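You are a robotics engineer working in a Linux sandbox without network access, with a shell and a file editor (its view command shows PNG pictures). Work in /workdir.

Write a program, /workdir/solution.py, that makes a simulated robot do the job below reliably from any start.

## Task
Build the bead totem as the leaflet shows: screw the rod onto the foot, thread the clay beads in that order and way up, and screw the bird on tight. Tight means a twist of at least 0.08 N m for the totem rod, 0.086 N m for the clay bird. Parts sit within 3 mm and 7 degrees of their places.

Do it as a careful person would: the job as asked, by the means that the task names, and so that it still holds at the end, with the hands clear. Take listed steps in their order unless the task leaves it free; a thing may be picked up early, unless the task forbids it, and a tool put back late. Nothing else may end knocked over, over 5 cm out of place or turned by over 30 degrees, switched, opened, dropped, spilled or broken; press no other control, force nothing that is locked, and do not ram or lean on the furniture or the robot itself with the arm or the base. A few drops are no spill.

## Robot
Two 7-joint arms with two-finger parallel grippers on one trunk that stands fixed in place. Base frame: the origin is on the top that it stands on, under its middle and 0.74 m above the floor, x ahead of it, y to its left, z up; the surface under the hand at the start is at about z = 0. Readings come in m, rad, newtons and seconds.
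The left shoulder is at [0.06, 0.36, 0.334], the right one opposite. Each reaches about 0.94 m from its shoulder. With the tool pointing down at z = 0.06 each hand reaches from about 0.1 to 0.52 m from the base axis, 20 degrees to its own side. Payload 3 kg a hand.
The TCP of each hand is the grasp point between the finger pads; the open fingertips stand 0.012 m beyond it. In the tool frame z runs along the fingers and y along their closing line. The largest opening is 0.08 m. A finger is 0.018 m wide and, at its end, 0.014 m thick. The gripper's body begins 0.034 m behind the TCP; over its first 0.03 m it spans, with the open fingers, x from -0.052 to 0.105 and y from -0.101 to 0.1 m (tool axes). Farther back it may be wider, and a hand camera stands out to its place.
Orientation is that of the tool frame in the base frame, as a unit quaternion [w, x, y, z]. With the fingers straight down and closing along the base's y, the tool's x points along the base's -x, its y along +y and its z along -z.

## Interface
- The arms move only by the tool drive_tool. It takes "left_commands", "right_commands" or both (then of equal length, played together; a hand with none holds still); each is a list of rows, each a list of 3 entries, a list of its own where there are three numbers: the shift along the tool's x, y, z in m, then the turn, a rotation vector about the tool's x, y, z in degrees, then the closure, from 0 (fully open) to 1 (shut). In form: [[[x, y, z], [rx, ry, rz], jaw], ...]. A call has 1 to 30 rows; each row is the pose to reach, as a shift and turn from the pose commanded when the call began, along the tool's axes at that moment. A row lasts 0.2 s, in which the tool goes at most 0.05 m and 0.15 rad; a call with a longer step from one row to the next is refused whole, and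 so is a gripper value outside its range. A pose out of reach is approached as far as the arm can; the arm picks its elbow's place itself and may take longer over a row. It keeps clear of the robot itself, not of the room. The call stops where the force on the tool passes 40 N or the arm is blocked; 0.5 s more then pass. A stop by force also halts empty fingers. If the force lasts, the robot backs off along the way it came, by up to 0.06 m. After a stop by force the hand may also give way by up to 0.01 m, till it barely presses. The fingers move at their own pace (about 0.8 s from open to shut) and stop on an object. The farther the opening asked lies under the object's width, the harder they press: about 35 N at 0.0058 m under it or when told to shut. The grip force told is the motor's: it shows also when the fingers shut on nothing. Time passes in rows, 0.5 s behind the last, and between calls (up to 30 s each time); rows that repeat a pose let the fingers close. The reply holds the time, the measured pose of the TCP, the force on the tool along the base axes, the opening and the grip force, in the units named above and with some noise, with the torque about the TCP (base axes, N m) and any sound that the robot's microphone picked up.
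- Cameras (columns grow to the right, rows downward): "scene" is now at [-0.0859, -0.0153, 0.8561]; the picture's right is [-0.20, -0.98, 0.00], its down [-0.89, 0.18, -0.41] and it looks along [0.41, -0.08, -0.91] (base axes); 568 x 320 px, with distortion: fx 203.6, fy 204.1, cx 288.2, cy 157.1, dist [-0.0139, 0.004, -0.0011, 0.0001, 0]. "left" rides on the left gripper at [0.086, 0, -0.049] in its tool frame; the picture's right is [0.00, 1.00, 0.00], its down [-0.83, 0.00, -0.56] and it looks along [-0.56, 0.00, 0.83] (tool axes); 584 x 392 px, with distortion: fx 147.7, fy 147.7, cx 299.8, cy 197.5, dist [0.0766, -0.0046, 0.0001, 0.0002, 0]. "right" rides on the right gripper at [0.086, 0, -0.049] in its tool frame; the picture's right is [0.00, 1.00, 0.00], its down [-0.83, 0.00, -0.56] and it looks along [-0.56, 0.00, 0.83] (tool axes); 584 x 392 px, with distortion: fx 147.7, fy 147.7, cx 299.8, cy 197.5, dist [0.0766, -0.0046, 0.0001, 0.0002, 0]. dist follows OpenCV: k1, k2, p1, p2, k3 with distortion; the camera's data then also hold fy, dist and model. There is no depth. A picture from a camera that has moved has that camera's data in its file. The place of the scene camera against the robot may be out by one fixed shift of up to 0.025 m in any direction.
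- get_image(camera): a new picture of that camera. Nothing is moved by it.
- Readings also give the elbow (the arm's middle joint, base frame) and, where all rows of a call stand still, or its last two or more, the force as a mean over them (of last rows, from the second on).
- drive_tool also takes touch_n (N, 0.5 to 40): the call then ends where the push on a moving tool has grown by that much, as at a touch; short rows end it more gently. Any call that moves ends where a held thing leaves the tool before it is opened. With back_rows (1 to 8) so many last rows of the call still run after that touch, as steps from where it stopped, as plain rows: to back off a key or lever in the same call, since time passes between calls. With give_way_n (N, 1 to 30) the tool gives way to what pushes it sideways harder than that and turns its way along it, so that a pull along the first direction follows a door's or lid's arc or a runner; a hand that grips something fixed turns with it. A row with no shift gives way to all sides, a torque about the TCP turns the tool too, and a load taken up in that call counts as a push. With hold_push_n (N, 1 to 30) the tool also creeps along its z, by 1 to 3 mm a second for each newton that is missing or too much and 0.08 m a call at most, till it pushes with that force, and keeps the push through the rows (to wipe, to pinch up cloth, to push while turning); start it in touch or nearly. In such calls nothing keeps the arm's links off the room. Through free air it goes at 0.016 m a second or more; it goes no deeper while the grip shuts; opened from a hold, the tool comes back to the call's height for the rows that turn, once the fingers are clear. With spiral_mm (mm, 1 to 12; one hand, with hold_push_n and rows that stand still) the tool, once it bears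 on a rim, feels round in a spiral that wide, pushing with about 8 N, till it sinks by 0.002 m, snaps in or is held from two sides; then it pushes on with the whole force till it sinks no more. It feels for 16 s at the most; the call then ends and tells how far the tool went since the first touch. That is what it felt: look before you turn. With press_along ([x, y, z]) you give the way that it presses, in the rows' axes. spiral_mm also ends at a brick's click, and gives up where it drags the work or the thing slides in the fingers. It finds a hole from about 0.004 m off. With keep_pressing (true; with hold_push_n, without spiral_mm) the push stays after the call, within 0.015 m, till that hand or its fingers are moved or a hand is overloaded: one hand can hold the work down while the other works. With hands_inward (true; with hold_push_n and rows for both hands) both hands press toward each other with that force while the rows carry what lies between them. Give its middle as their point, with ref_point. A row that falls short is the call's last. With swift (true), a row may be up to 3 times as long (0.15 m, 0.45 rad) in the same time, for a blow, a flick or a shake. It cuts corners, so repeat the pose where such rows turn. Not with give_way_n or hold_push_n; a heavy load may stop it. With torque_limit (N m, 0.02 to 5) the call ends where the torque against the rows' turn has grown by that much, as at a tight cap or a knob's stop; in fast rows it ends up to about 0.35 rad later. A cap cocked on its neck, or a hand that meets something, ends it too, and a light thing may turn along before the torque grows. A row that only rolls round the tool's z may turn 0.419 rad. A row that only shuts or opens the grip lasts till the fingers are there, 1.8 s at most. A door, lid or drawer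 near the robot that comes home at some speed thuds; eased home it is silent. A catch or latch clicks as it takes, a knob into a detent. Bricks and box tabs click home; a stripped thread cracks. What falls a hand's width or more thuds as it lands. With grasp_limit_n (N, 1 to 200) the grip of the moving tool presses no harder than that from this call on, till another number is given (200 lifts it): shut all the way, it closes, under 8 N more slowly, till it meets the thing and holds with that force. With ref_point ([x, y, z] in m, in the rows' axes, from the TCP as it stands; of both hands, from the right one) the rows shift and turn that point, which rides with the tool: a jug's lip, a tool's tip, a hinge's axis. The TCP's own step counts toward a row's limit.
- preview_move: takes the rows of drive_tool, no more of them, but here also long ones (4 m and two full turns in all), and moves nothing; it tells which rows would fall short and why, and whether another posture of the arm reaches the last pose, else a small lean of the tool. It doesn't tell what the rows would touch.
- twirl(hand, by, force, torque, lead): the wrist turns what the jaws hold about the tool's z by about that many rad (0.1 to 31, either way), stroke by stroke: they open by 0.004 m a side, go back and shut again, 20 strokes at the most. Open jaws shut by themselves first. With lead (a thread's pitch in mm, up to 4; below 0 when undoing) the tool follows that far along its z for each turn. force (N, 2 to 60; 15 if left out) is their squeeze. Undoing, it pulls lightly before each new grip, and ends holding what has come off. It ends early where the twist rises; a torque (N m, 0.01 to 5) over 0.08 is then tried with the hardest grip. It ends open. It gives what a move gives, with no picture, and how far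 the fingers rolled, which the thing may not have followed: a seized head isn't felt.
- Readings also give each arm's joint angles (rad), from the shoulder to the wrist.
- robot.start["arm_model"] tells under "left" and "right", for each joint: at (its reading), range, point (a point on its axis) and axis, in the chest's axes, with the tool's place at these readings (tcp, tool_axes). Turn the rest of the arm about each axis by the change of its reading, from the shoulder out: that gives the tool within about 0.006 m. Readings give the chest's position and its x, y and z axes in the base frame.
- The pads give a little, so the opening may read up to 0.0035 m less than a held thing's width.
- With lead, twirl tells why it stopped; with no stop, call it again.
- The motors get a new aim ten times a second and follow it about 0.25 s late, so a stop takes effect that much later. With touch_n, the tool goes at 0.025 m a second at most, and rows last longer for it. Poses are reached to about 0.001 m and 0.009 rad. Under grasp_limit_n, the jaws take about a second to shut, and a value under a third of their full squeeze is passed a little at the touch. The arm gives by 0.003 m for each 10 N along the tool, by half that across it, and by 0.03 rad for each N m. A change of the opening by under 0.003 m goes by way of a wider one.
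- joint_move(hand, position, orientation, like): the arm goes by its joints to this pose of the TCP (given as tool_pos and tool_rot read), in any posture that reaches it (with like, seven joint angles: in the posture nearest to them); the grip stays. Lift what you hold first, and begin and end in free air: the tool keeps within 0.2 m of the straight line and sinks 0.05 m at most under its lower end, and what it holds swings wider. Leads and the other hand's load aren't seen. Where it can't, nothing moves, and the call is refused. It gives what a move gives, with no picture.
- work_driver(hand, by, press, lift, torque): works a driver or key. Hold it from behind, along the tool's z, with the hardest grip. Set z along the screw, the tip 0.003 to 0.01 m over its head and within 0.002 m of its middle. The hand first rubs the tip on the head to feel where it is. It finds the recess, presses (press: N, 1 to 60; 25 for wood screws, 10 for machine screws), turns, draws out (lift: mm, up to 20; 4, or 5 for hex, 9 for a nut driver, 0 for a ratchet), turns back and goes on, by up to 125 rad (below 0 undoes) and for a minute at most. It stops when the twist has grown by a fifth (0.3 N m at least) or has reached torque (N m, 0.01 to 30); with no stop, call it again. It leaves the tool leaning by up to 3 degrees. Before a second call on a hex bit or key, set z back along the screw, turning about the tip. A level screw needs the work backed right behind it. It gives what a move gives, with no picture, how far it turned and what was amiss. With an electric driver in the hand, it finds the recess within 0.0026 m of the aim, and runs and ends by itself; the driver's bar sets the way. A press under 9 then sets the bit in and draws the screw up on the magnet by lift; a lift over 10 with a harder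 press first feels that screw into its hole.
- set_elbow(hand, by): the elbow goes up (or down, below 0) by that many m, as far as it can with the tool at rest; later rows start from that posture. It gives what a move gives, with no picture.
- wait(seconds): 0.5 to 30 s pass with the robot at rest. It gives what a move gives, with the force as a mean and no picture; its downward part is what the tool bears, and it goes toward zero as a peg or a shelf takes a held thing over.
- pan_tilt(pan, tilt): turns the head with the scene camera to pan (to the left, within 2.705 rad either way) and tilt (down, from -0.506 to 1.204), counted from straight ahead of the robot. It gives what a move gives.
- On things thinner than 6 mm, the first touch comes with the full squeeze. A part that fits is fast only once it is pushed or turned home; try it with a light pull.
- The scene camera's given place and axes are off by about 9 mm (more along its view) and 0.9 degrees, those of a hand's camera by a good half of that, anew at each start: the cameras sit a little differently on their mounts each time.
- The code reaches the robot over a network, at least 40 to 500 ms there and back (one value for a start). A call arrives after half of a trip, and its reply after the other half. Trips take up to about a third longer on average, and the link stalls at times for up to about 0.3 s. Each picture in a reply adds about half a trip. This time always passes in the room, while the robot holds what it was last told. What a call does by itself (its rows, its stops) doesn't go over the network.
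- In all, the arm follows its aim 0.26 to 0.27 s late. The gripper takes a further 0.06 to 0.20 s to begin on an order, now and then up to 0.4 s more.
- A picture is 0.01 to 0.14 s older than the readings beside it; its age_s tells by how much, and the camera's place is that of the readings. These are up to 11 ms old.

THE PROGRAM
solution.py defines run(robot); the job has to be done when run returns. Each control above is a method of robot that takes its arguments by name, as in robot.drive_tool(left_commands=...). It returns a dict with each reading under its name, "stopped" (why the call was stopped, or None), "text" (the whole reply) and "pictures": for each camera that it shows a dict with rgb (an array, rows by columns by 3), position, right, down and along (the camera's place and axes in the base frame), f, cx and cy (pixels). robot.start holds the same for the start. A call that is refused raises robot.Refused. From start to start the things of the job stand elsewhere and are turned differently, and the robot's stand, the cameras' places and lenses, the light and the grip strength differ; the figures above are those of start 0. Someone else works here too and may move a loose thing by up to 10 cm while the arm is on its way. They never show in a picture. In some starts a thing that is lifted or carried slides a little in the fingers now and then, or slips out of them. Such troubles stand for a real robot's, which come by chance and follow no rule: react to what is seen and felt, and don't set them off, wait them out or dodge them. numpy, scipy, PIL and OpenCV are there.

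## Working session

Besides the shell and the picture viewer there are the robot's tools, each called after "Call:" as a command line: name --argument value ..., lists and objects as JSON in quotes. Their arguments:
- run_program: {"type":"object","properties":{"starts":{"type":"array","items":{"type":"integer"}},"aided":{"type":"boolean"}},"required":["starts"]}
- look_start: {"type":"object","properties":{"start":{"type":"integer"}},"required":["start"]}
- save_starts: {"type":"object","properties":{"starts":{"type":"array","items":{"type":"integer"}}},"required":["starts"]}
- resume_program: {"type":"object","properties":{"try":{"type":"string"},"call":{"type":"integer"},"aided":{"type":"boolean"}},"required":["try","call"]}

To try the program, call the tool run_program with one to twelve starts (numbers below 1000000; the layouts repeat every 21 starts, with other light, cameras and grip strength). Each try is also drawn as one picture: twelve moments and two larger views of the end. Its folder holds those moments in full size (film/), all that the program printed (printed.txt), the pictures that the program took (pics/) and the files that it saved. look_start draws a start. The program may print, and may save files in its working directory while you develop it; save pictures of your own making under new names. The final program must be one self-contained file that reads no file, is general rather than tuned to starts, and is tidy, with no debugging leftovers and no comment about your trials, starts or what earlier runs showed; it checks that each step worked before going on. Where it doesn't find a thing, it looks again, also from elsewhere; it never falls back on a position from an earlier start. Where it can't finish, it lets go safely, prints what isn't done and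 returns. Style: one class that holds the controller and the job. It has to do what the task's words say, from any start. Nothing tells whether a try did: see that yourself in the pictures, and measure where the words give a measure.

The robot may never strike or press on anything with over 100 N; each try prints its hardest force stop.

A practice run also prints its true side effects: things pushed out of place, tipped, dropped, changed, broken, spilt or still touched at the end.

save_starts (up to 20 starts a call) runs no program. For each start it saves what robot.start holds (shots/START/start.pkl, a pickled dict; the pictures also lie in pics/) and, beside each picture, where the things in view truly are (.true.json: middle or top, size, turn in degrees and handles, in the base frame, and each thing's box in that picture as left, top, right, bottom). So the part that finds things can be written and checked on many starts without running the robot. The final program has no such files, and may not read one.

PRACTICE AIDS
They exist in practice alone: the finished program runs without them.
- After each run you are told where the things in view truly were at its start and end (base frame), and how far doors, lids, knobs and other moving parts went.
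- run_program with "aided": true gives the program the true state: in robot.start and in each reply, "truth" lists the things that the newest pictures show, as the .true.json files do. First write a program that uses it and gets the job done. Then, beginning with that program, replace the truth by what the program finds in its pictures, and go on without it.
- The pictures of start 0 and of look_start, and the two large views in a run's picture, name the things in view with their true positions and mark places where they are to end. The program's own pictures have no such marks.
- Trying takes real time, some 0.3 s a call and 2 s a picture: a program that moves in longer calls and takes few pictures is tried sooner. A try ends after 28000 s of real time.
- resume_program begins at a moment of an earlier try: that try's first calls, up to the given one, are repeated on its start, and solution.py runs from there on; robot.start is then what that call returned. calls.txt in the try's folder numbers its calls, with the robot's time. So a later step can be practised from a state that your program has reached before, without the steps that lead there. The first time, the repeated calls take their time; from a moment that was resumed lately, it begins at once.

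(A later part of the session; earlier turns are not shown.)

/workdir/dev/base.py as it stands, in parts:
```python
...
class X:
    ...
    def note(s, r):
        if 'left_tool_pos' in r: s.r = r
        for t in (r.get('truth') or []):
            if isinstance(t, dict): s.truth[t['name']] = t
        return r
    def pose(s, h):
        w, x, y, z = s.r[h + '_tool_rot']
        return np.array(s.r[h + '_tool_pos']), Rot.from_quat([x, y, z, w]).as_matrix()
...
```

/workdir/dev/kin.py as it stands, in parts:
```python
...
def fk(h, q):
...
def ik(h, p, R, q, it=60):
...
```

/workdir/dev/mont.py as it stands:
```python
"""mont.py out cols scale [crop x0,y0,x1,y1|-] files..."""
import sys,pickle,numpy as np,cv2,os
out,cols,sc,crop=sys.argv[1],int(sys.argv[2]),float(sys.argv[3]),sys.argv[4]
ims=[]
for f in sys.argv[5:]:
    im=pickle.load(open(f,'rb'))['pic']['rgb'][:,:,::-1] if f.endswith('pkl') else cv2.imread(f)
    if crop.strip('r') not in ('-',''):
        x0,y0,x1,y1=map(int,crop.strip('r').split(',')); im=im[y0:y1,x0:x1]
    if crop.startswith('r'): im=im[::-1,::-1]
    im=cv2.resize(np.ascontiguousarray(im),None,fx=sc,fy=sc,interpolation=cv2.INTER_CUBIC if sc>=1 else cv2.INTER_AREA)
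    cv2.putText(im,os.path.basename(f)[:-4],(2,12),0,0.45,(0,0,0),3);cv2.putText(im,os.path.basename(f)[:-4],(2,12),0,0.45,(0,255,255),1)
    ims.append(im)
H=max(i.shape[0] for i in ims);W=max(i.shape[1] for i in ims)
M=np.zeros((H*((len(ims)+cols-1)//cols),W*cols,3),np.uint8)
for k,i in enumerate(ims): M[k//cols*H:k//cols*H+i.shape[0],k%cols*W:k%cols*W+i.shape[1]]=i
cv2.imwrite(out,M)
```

```bash
cd /workdir; ls -ld --time-style=full-iso runs/*/printed.txt; R=$(ls -d runs/* | tail -1); cut -c1-260 $R/printed.txt; python3 dev/mont.py v/a.png 4 0.8 r- $R/p00* $R/p01[012]*
```

```text
-rw-r--r-- 1 agent agent 6874 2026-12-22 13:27:10.557591771 +0000 runs/004_start0/printed.txt
-rw-r--r-- 1 agent agent 4333 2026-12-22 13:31:15.360036098 +0000 runs/005_start0/printed.txt
-rw-r--r-- 1 agent agent 9436 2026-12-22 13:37:06.210609305 +0000 runs/006_start0/printed.txt
-rw-r--r-- 1 agent agent 1981 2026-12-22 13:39:22.046359132 +0000 runs/007_start0/printed.txt
-rw-r--r-- 1 agent agent 1964 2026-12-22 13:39:21.542359111 +0000 runs/007_start1/printed.txt
-rw-r--r-- 1 agent agent 1953 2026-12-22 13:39:17.074634827 +0000 runs/007_start3/printed.txt
-rw-r--r-- 1 agent agent 1967 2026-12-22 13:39:20.290964747 +0000 runs/007_start6/printed.txt
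MOVE ['left', [0.539, 0.283, 0.073, 1.702, -0.023, 1.157, 0.618], [0.538, 0.264, 0.075, 1.648, -0.021, 1.23, 0.616], 1, 0, 1.3, 0.0007] 
MOVE ['right', [-0.117, -0.569, 0.003, 2.651, 0.002, 1.059, -0.113], [-0.115, -0.602, 0.002, 2.574, 0.002, 1.171, -0.113], 1, 0, 1.3, 0.0006] 
MOVE ['left', [0.538, 0.264, 0.075, 1.648, -0.021, 1.23, 0.616], [0.22, -0.415, -0.202, 2.459, -0.07, 1.354, 0.066], 9, 3, 3.0, 0.0015] 
MOVE ['right', [-0.115, -0.602, 0.002, 2.574, 0.002, 1.171, -0.113], [-0.08, -0.408, 0.073, 2.459, 0.024, 1.353, -0.021], 9, 3, 3.0, 0.0007] 
MOVE ['left', [0.22, -0.415, -0.202, 2.459, -0.07, 1.354, 0.066], [0.421, -0.663, 0.19, 2.808, 0.023, 0.843, 0.567], 5, 3, 2.4, 0.0011] 
MOVE ['right', [-0.08, -0.408, 0.073, 2.459, 0.024, 1.353, -0.021], [0.18, -0.719, 0.436, 2.805, 0.257, 0.869, 0.384], 5, 3, 2.4, 0.0014] 
MOVE ['left', [0.421, -0.663, 0.19, 2.808, 0.023, 0.843, 0.567], [1.037, -0.272, -0.284, 2.409, -0.075, 1.606, 0.019], 8, 3, 3.5, 0.0003] 
MOVE ['right', [0.18, -0.719, 0.436, 2.805, 0.257, 0.869, 0.384], [0.302, -0.286, 0.414, 2.409, 0.045, 1.602, -0.131], 8, 3, 3.5, 0.0004] 
MOVE ['left', [1.037, -0.272, -0.284, 2.409, -0.075, 1.606, 0.019], [1.103, -0.672, -0.469, 2.779, -0.34, 1.011, -0.836], 9, 3, 3.2, 0.0007] 
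MOVE ['right', [0.302, -0.286, 0.414, 2.409, 0.045, 1.602, -0.131], [0.515, -0.618, 0.126, 2.794, 0.093, 0.962, -1.187], 9, 3, 3.2, 0.0006] 
MOVE ['left', [1.103, -0.672, -0.469, 2.779, -0.34, 1.011, -0.836], [1.185, -0.749, -0.525, 2.749, -0.784, 1.014, -1.714], 9, 3, 3.1, 0.0009] 
MOVE ['right', [0.515, -0.618, 0.126, 2.794, 0.093, 0.962, -1.187], [0.588, -0.654, 0.037, 2.787, -0.342, 0.813, -2.051], 9, 3, 3.1, 0.0007] 
MOVE ['left', [1.185, -0.749, -0.525, 2.749, -0.784, 1.014, -1.714], [0.866, -0.836, -0.761, 2.717, -0.78, 1.15, -1.641], 5, 3, 2.4, 0.0012] 
MOVE ['right', [0.588, -0.654, 0.037, 2.787, -0.342, 0.813, -2.051], [0.276, -0.632, -0.222, 2.765, -0.347, 0.923, -1.976], 5, 3, 2.4, 0.0012] 
```

View /workdir/v/a.png

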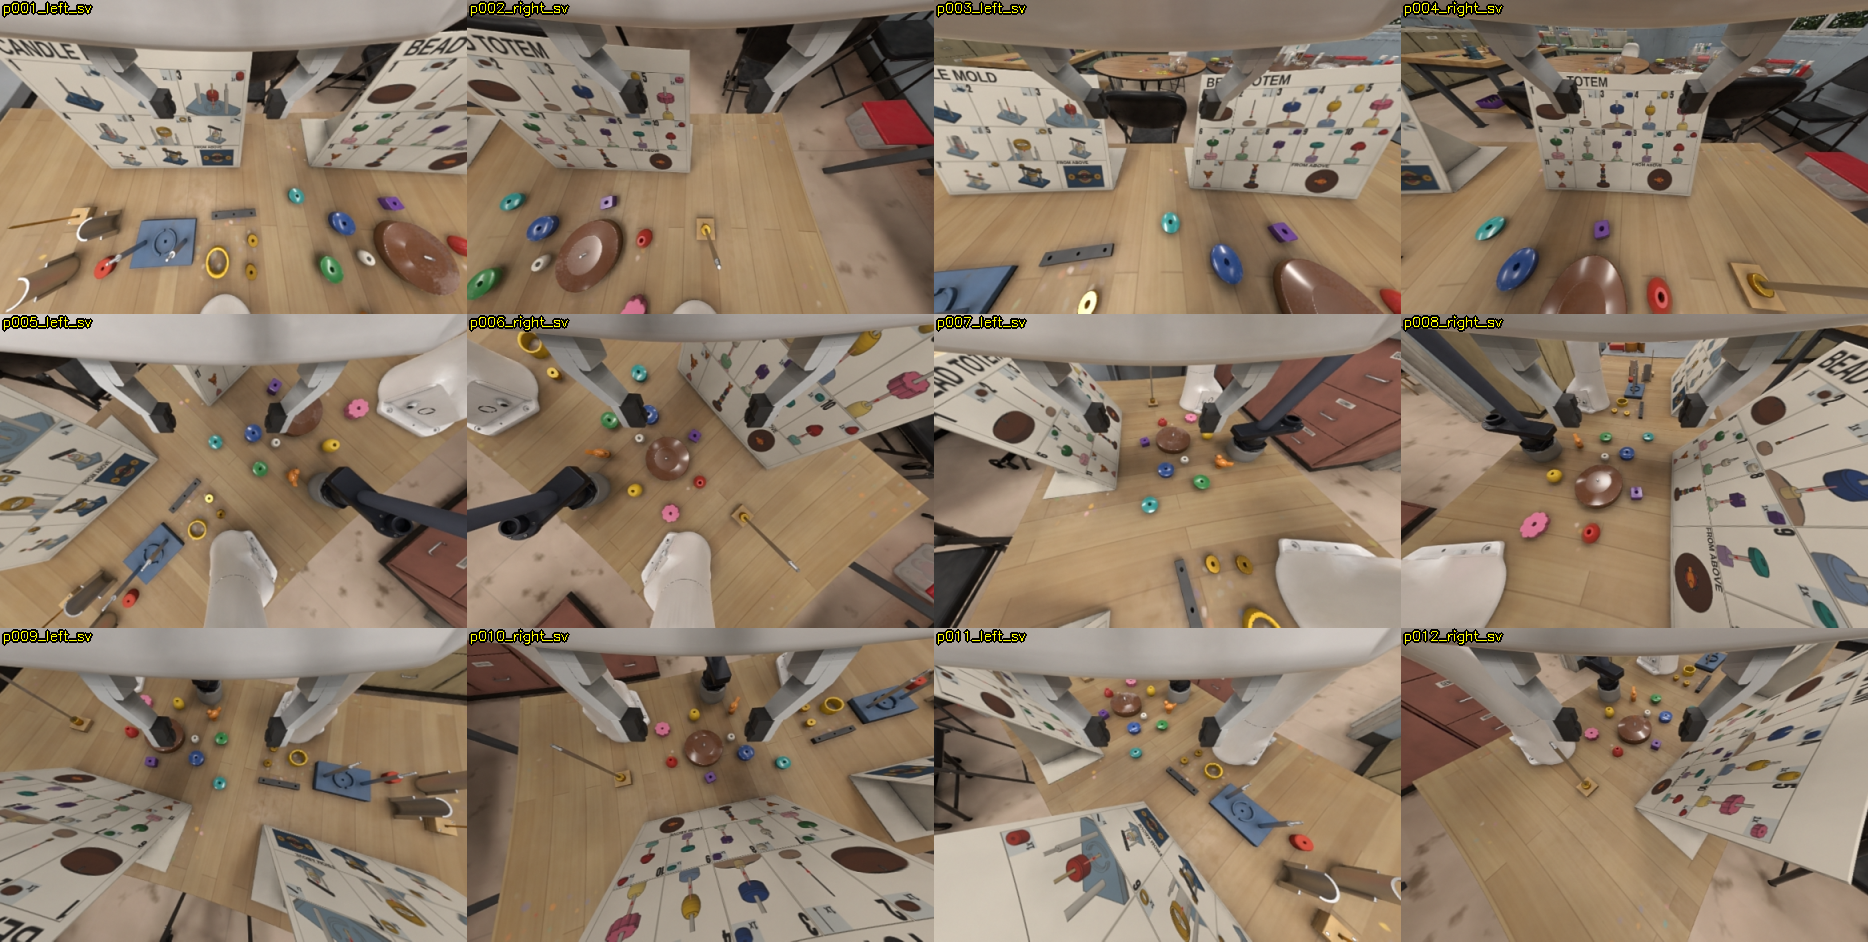

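```bash
cd /workdir
cat > dev/cal1.py <<'EOF'
import sys,pickle,glob,time; sys.path.insert(0,'dev')
import numpy as np,cv2
from scipy.spatial.transform import Rotation as Rot
from scipy.optimize import least_squares
np.set_printoptions(precision=2,suppress=True,linewidth=160)
def rays(p,uv):
    K=np.array([[p['f'],0,p['cx']],[0,p['fy'],p['cy']],[0,0,1]])
    n=cv2.undistortPointsIter(np.array(uv,float).reshape(-1,1,2),K,np.array(p['dist']),None,None,(3,60,1e-6))[:,0]
    d=np.column_stack([n,np.ones(len(n))]); return d/np.linalg.norm(d,axis=1,keepdims=True)
def calib(P,free=False,verbose=True):
    sift=cv2.SIFT_create(contrastThreshold=0.015,enable_precise_upscale=True); F=[]
    for p in P:
        g=cv2.cvtColor(p['rgb'],cv2.COLOR_RGB2GRAY); k,d=sift.detectAndCompute(g,None); F.append((np.array([a.pt for a in k]),np.sqrt(d/d.sum(1,keepdims=True))))
    C=np.array([p['position'] for p in P]); R=np.array([np.column_stack([p['right'],p['down'],p['along']]) for p in P])
    I,J,A,B=[],[],[],[]
    for i in range(len(P)):
        for j in range(i):
            m=[a for a,b in cv2.BFMatcher().knnMatch(F[i][1],F[j][1],k=2) if a.distance<.8*b.distance]
            I+=[i]*len(m);J+=[j]*len(m);A+=[F[i][0][a.queryIdx] for a in m];B+=[F[j][0][a.trainIdx] for a in m]
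    I,J,A,B=map(np.array,(I,J,A,B))
    def res(x,k=slice(None)):
        o=x[6:8] if len(x)>6 else 0
        Rr=R@Rot.from_rotvec(x[3:6]).as_matrix(); Cc=C+R@x[:3]
        a=np.einsum('nij,nj->ni',Rr[I[k]],rays(P[0],A[k]+o)); b=np.einsum('nij,nj->ni',Rr[J[k]],rays(P[0],B[k]+o)); t=Cc[I[k]]-Cc[J[k]]
        return 147.7*(np.cross(a,b)*t).sum(1)/np.sqrt((np.cross(a,t)**2).sum(1)+(np.cross(b,t)**2).sum(1))
    x=np.zeros(8 if free else 6)
    for gate,s in((6,1),(1.5,.2),(.8,.12)):
        k=abs(res(x))<gate; r=least_squares(res,x,args=(k,),loss='cauchy',f_scale=s,x_scale='jac'); x=r.x
    sd=np.sqrt(np.diag(np.linalg.inv(r.jac.T@r.jac)))*1.48*np.median(abs(r.fun))
    if verbose: print(k.sum(),'med',round(np.median(abs(r.fun)),3),x*1000,'sd',sd*1000)
    return x
if __name__=='__main__':
  for d in sorted(glob.glob('runs/007*')):
    for h in('left','right'):
        P=[pickle.load(open(f,'rb'))['pic'] for f in sorted(glob.glob(f'{d}/p*_{h}_sv.pkl'))]
        t=time.time();calib(P);calib(P,True)
EOF
time python3 dev/cal1.py
cat > dev/ns.py <<'EOF'
import sys,glob,re; sys.path.insert(0,'dev')
from kin import *
np.set_printoptions(precision=2,suppress=True,linewidth=200)
M=[]
for f in sorted(glob.glob('runs/007_start[01]/printed.txt')):
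    for l in open(f):
        if l.startswith('MOVE'): M.append(eval(l[5:]))
M+=[['left',[0.569,-0.953,0.543,2.937,0.482,1.134,1.21],[-0.457,-0.792,2.063,2.845,1.744,0.693,0.487],0,0,9],['left',[-0.663,-0.693,1.688,2.096,0.792,1.103,1.154],[-0.724,-0.728,1.791,2.122,0.86,1.031,1.127],0,0,3],['left',[-0.724,-0.728,1.791,2.122,0.86,1.031,1.127],[-1.614, -0.677, 2.318, 2.005, 1.552, 1.904, 0.555],0,0,8],['left',[-1.614, -0.677, 2.318, 2.005, 1.552, 1.904, 0.555],[-1.719, -0.956, 2.449, 1.885, 1.651, 1.906, 0.412],0,0,3],['left',[-1.44, -0.634, 2.232, 1.597, 0.531, 1.176, 1.199],[-1.588, -1.025, 2.475, 1.6, 0.805, 0.817, 1.068],0,0,9]]
for h,q0,q1,n,hold,dt,*_ in M:
    q0=np.array(q0);q1=np.array(q1);p0,R0,_,F0=fk(h,q0);p1,R1,J,F1=fk(h,q1);w=Rot.from_matrix(R0[0].T@R1[0]).as_rotvec();q=q0
    for s in np.linspace(0,1,40): q,_=ik(h,p0+(p1-p0)*s,R0[0]@Rot.from_rotvec(w*s).as_matrix(),q)
    print(h,dt,q1,'diff',q1-q[0],'elbow mm',(F1[0,3,:3,3]-fk(h,q)[3][0,3,:3,3]).round(3)*1000)
EOF
python3 dev/ns.py
```

```text
567 med 0.124 [-1.79  1.7   3.55 -6.86 -4.39 -5.05] sd [0.16 0.26 0.24 0.67 0.42 0.42]
568 med 0.114 [ -1.99   1.13   3.56  -6.49  -4.68  -5.27 170.54 335.61] sd [  0.22   0.21   0.22   0.61   0.39   0.39 113.27 134.65]
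365 med 0.129 [ 2.73  3.12  1.16  0.51 -3.37 -0.54] sd [0.2  0.28 0.41 0.61 0.5  0.63]
368 med 0.131 [   3.19    3.29    1.48    1.59   -3.08   -0.91 -251.44   86.73] sd [  0.19   0.38   0.44   0.87   0.54   0.64 112.39 188.52]
558 med 0.124 [ 3.82  2.95  3.15 -1.25 -6.78  1.05] sd [0.19 0.28 0.23 0.78 0.44 0.47]
556 med 0.12 [  3.45   2.23   3.11  -0.85  -6.92   0.7  228.14 423.66] sd [  0.31   0.38   0.23   0.8    0.42   0.47 143.07 193.97]
418 med 0.15 [ 2.03 -4.64 11.96 -7.49 -0.59  8.  ] sd [0.14 0.39 0.43 0.8  0.47 0.67]
420 med 0.156 [  1.77  -5.18  11.86  -7.28  -0.9    7.8  191.6  332.32] sd [  0.31   0.58   0.4    0.83   0.72   0.68 184.51 254.55]
536 med 0.135 [1.77 7.65 0.63 6.54 0.02 2.4 ] sd [0.14 0.18 0.26 0.49 0.33 0.56]
536 med 0.134 [  1.64   7.48   0.66   6.92  -0.05   2.27  75.76 142.58] sd [  0.18   0.24   0.26   0.83   0.41   0.57 111.87 163.44]
242 med 0.109 [ 1.26  6.01  0.84 -0.14 -1.66 -4.78] sd [0.23 0.33 0.35 0.82 0.56 0.65]
242 med 0.112 [  1.09   5.79   0.96   0.08  -1.77  -4.64  96.09 126.84] sd [  0.46   0.51   0.39   1.01   0.67   0.7  245.51 259.17]
553 med 0.119 [-5.35  1.19 -8.07 -1.9  -0.32  2.82] sd [0.13 0.21 0.23 0.58 0.31 0.44]
553 med 0.113 [ -5.45   0.95  -8.05  -0.52  -0.72   2.62 143.57 357.37] sd [  0.21   0.33   0.22   0.79   0.36   0.44 119.01 184.92]
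364 med 0.139 [ 1.31 -0.07  1.17 -3.63  5.36 -4.17] sd [0.18 0.34 0.4  0.88 0.51 0.64]
363 med 0.14 [  1.03  -0.19   1.09  -2.9    5.07  -4.22 211.47 210.35] sd [  0.35   0.42   0.43   1.16   0.75   0.66 234.11 238.51]
left 1.2 [-0.02  0.46  0.9   1.56 -0.37  1.3   0.93] diff [ 0.02 -0.01 -0.02  0.    0.01 -0.   -0.01] elbow mm [-2. -2.  1.]
right 1.2 [ 0.05 -1.03 -0.39  2.76 -0.34  1.38 -0.09] diff [-0.  0.  0.  0.  0. -0. -0.] elbow mm [0. 1. 0.]
left 3.4 [-0.56 -0.48  0.51  2.46  0.2   1.37 -0.2 ] diff [-0.02 -0.    0.02 -0.    0.01  0.   -0.01] elbow mm [ 0. -3. -1.]
right 3.4 [ 0.29 -0.43 -0.26  2.46 -0.09  1.35  0.1 ] diff [-0.01  0.    0.01  0.    0.   -0.   -0.  ] elbow mm [-0.  1.  0.]
left 3.0 [-0.18 -0.89  0.78  2.78  0.62  0.99  0.1 ] diff [ 0.01  0.   -0.01  0.   -0.01 -0.    0.01] elbow mm [1. 2. 1.]
right 3.0 [ 0.47 -0.68  0.13  2.81 -0.01  0.86  0.59] diff [ 0.01  0.   -0.01 -0.   -0.01  0.    0.01] elbow mm [ 1. -2.  0.]
left 4.8 [ 0.77 -0.25 -0.02  2.39 -0.03  1.61 -0.03] diff [ 0.97  0.15 -0.9   0.   -0.2  -0.02  0.25] elbow mm [64. 77. 15.]
right 4.8 [ 0.66 -0.26  0.07  2.41 -0.02  1.59 -0.06] diff [-0.01 -0.    0.01  0.    0.   -0.   -0.  ] elbow mm [-0.  0. -0.]
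left 3.8 [ 0.88 -0.63 -0.25  2.79 -0.18  0.97 -0.96] diff [ 0.01 -0.   -0.01 -0.   -0.01  0.    0.  ] elbow mm [ 1.  1. -0.]
right 3.8 [ 0.81 -0.62 -0.17  2.8  -0.12  0.96 -1.01] diff [ 0.01 -0.   -0.01 -0.   -0.01  0.    0.01] elbow mm [ 1. -2. -0.]
left 3.8 [ 0.98 -0.68 -0.34  2.76 -0.63  0.93 -1.82] diff [ 0. -0. -0. -0. -0.  0.  0.] elbow mm [ 1.  1. -0.]
right 3.8 [ 0.88 -0.67 -0.25  2.77 -0.56  0.9  -1.88] diff [-0.01  0.    0.01  0.    0.01 -0.   -0.01] elbow mm [-1.  2.  0.]
left 3.0 [ 0.67 -0.72 -0.59  2.74 -0.63  1.03 -1.76] diff [ 0. -0. -0. -0. -0.  0.  0.] elbow mm [ 0.  0. -0.]
right 3.0 [ 0.58 -0.69 -0.52  2.74 -0.57  0.99 -1.81] diff [ 0.01 -0.   -0.01 -0.   -0.01  0.    0.  ] elbow mm [ 0. -2. -1.]
left 1.1 [ 0.55  0.23  0.07  1.71 -0.02  1.21  0.63] diff [-0.  0.  0. -0. -0.  0.  0.] elbow mm [ 0.  0. -0.]
right 1.1 [-0.34 -0.41  0.02  2.43  0.01  1.12 -0.33] diff [ 0.  0. -0. -0. -0. -0.  0.] elbow mm [-0. -0.  0.]
left 3.2 [ 0.23 -0.41 -0.22  2.45 -0.07  1.36  0.07] diff [-0.02  0.    0.02  0.    0.01 -0.   -0.01] elbow mm [-0. -3.  0.]
right 3.2 [-0.22 -0.42  0.2   2.46  0.07  1.36 -0.07] diff [ 0.01  0.   -0.01  0.   -0.   -0.    0.  ] elbow mm [-0. -1.  0.]
left 3.2 [ 0.43 -0.67  0.17  2.81  0.01  0.85  0.57] diff [ 0.02  0.   -0.02  0.   -0.01 -0.    0.01] elbow mm [2. 3. 0.]
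right 3.2 [ 0.07 -0.76  0.56  2.8   0.37  0.9   0.3 ] diff [-0.01 -0.    0.01 -0.    0.01  0.   -0.  ] elbow mm [-1.  1. -1.]
left 4.4 [ 1.23 -0.29 -0.46  2.41 -0.11  1.61  0.07] diff [ 0.6  -0.03 -0.57 -0.   -0.1   0.01  0.13] elbow mm [36. 37. -3.]
right 4.4 [ 0.14 -0.31  0.56  2.4   0.07  1.61 -0.17] diff [ 0.01  0.   -0.01  0.   -0.   -0.    0.  ] elbow mm [ 1. -1.  0.]
left 4.1 [ 1.25 -0.73 -0.61  2.77 -0.46  1.05 -0.74] diff [-0.01  0.    0.01  0.    0.01 -0.   -0.01] elbow mm [-1. -1.  1.]
right 4.1 [ 0.39 -0.63  0.25  2.79  0.18  0.97 -1.25] diff [-0.01 -0.    0.01 -0.    0.01  0.   -0.01] elbow mm [-1.  2. -0.]
left 4.1 [ 1.35 -0.82 -0.66  2.73 -0.89  1.11 -1.64] diff [-0.  0.  0.  0.  0. -0. -0.] elbow mm [-0. -0.  0.]
right 4.1 [ 0.49 -0.66  0.13  2.79 -0.26  0.8  -2.1 ] diff [ 0.01  0.   -0.01 -0.   -0.01  0.    0.01] elbow mm [ 1. -2.  0.]
left 3.2 [ 1.   -0.95 -0.86  2.71 -0.89  1.26 -1.55] diff [ 0.01 -0.01 -0.01 -0.   -0.01  0.01  0.01] elbow mm [ 1.  3. -3.]
right 3.2 [ 0.17 -0.61 -0.12  2.77 -0.27  0.9  -2.04] diff [-0.  0.  0.  0.  0. -0. -0.] elbow mm [-0.  0.  0.]
left 9 [-0.46 -0.79  2.06  2.85  1.74  0.69  0.49] diff [ 0.98 -0.45 -0.8   0.02  0.17  0.6   0.09] elbow mm [-192.    5.  -78.]
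left 3 [-0.72 -0.73  1.79  2.12  0.86  1.03  1.13] diff [-0.  0.  0.  0. -0. -0.  0.] elbow mm [0. 0. 0.]
left 8 [-1.61 -0.68  2.32  2.    1.55  1.9   0.56] diff [ 0.01 -0.01 -0.01 -0.    0.01  0.01 -0.  ] elbow mm [-2. -2. -1.]
left 3 [-1.72 -0.96  2.45  1.89  1.65  1.91  0.41] diff [-0.  0.  0. -0. -0. -0. -0.] elbow mm [0. 0. 0.]
left 9 [-1.59 -1.02  2.48  1.6   0.81  0.82  1.07] diff [ 0.01 -0.01 -0.01 -0.    0.02  0.01 -0.01] elbow mm [-2. -1. -2.]
real	0m7.783s
user	0m11.122s
sys	0m0.527s
```

```bash
cd /workdir
cat > dev/ov.py <<'EOF'
import sys,pickle,glob; sys.path.insert(0,'dev')
from kin import *; from cal1 import calib,rays
import cv2
def fix(p,x):
    R=np.column_stack([p['right'],p['down'],p['along']]); return dict(p,C=p['position']+R@x[:3],R=R@Rot.from_rotvec(x[3:6]).as_matrix())
def proj(p,X):
    c=(np.atleast_2d(X)-p['C'])@p['R']; n=c[:,:2]/c[:,2:]; r=(n**2).sum(1,keepdims=True); return n*(1+p['dist'][0]*r+p['dist'][1]*r*r)*[p['f'],p['fy']]+[p['cx'],p['cy']]
def ray(p,uv): return rays(p,uv)@p['R'].T
def cals(d): return {h:calib([pickle.load(open(f,'rb'))['pic'] for f in sorted(glob.glob(f'{d}/p*_{h}_sv.pkl'))],verbose=False) for h in('left','right')}
def load(f,X):
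    d=pickle.load(open(glob.glob(f)[0],'rb')); return fix(d['pic'],X.get(d['cam'],np.zeros(6))),d
def plane(p,o,a,b,ra,rb,s,step):
    A,B=np.meshgrid(np.arange(*ra,s),np.arange(*rb,s)); uv=proj(p,(o+A[...,None]*a+B[...,None]*b).reshape(-1,3)).reshape(*A.shape,2).astype('f')
    im=cv2.remap(np.ascontiguousarray(p['rgb'][:,:,::-1]),uv[...,0],uv[...,1],cv2.INTER_CUBIC); g=im.copy()
    for v in np.arange(np.ceil(ra[0]/step)*step,ra[1],step): x=int((v-ra[0])/s); cv2.line(g,(x,0),(x,9999),(0,255,0)); cv2.putText(im,f'{v*1000:.0f}',(x,12),0,.4,(0,0,255))
    for v in np.arange(np.ceil(rb[0]/step)*step,rb[1],step): y=int((v-rb[0])/s); cv2.line(g,(0,y),(9999,y),(0,255,0)); cv2.putText(im,f'{v*1000:.0f}',(0,y),0,.4,(0,0,255))
    return cv2.addWeighted(im,.75,g,.25,0)
def tool(d,h):
    w,x,y,z=d['r'][h+'_tool_rot']; return np.array(d['r'][h+'_tool_pos']),Rot.from_quat([x,y,z,w]).as_matrix()
if __name__=='__main__':
    X=cals('runs/007_start0'); E=np.eye(3)
    p,d=load('runs/004_start0/p008*',X); o,R=tool(d,'left'); a=plane(p,o,R[:,0],R[:,2],(-.14,.14),(-.26,.04),.0005,.02)
    p,d=load('runs/004_start0/p010*',X); o,R=tool(d,'left'); b=plane(p,o,R[:,1],R[:,2],(-.14,.14),(-.26,.04),.0005,.02)
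    p,d=load('runs/006_start0/p022*',X); o,R=tool(d,'left'); c=plane(p,o,R[:,0],R[:,2],(-.14,.14),(-.26,.04),.0005,.02)
    p,d=load('runs/006_start0/p002*',X); e=plane(p,np.zeros(3),E[0],-E[2],(-.28,.28),(-.55,.05),.001,.05)
    X=cals('runs/007_start6')
    p,d=load('runs/007_start6/p008*',X); f=plane(p,np.zeros(3),E[0],-E[2],(-.28,.28),(-.55,.05),.001,.05)
    p,d=load('runs/007_start6/p006*',X); g=plane(p,np.zeros(3),-E[1],-E[0],(-.08,.48),(-.35,.25),.001,.05)
    cv2.imwrite('v/a.png',np.vstack([np.hstack([i[:600,:560] for i in r]) for r in((a,b,c),(e,f,g))]))
EOF
python3 dev/ov.py
```

```text
(no output)
```

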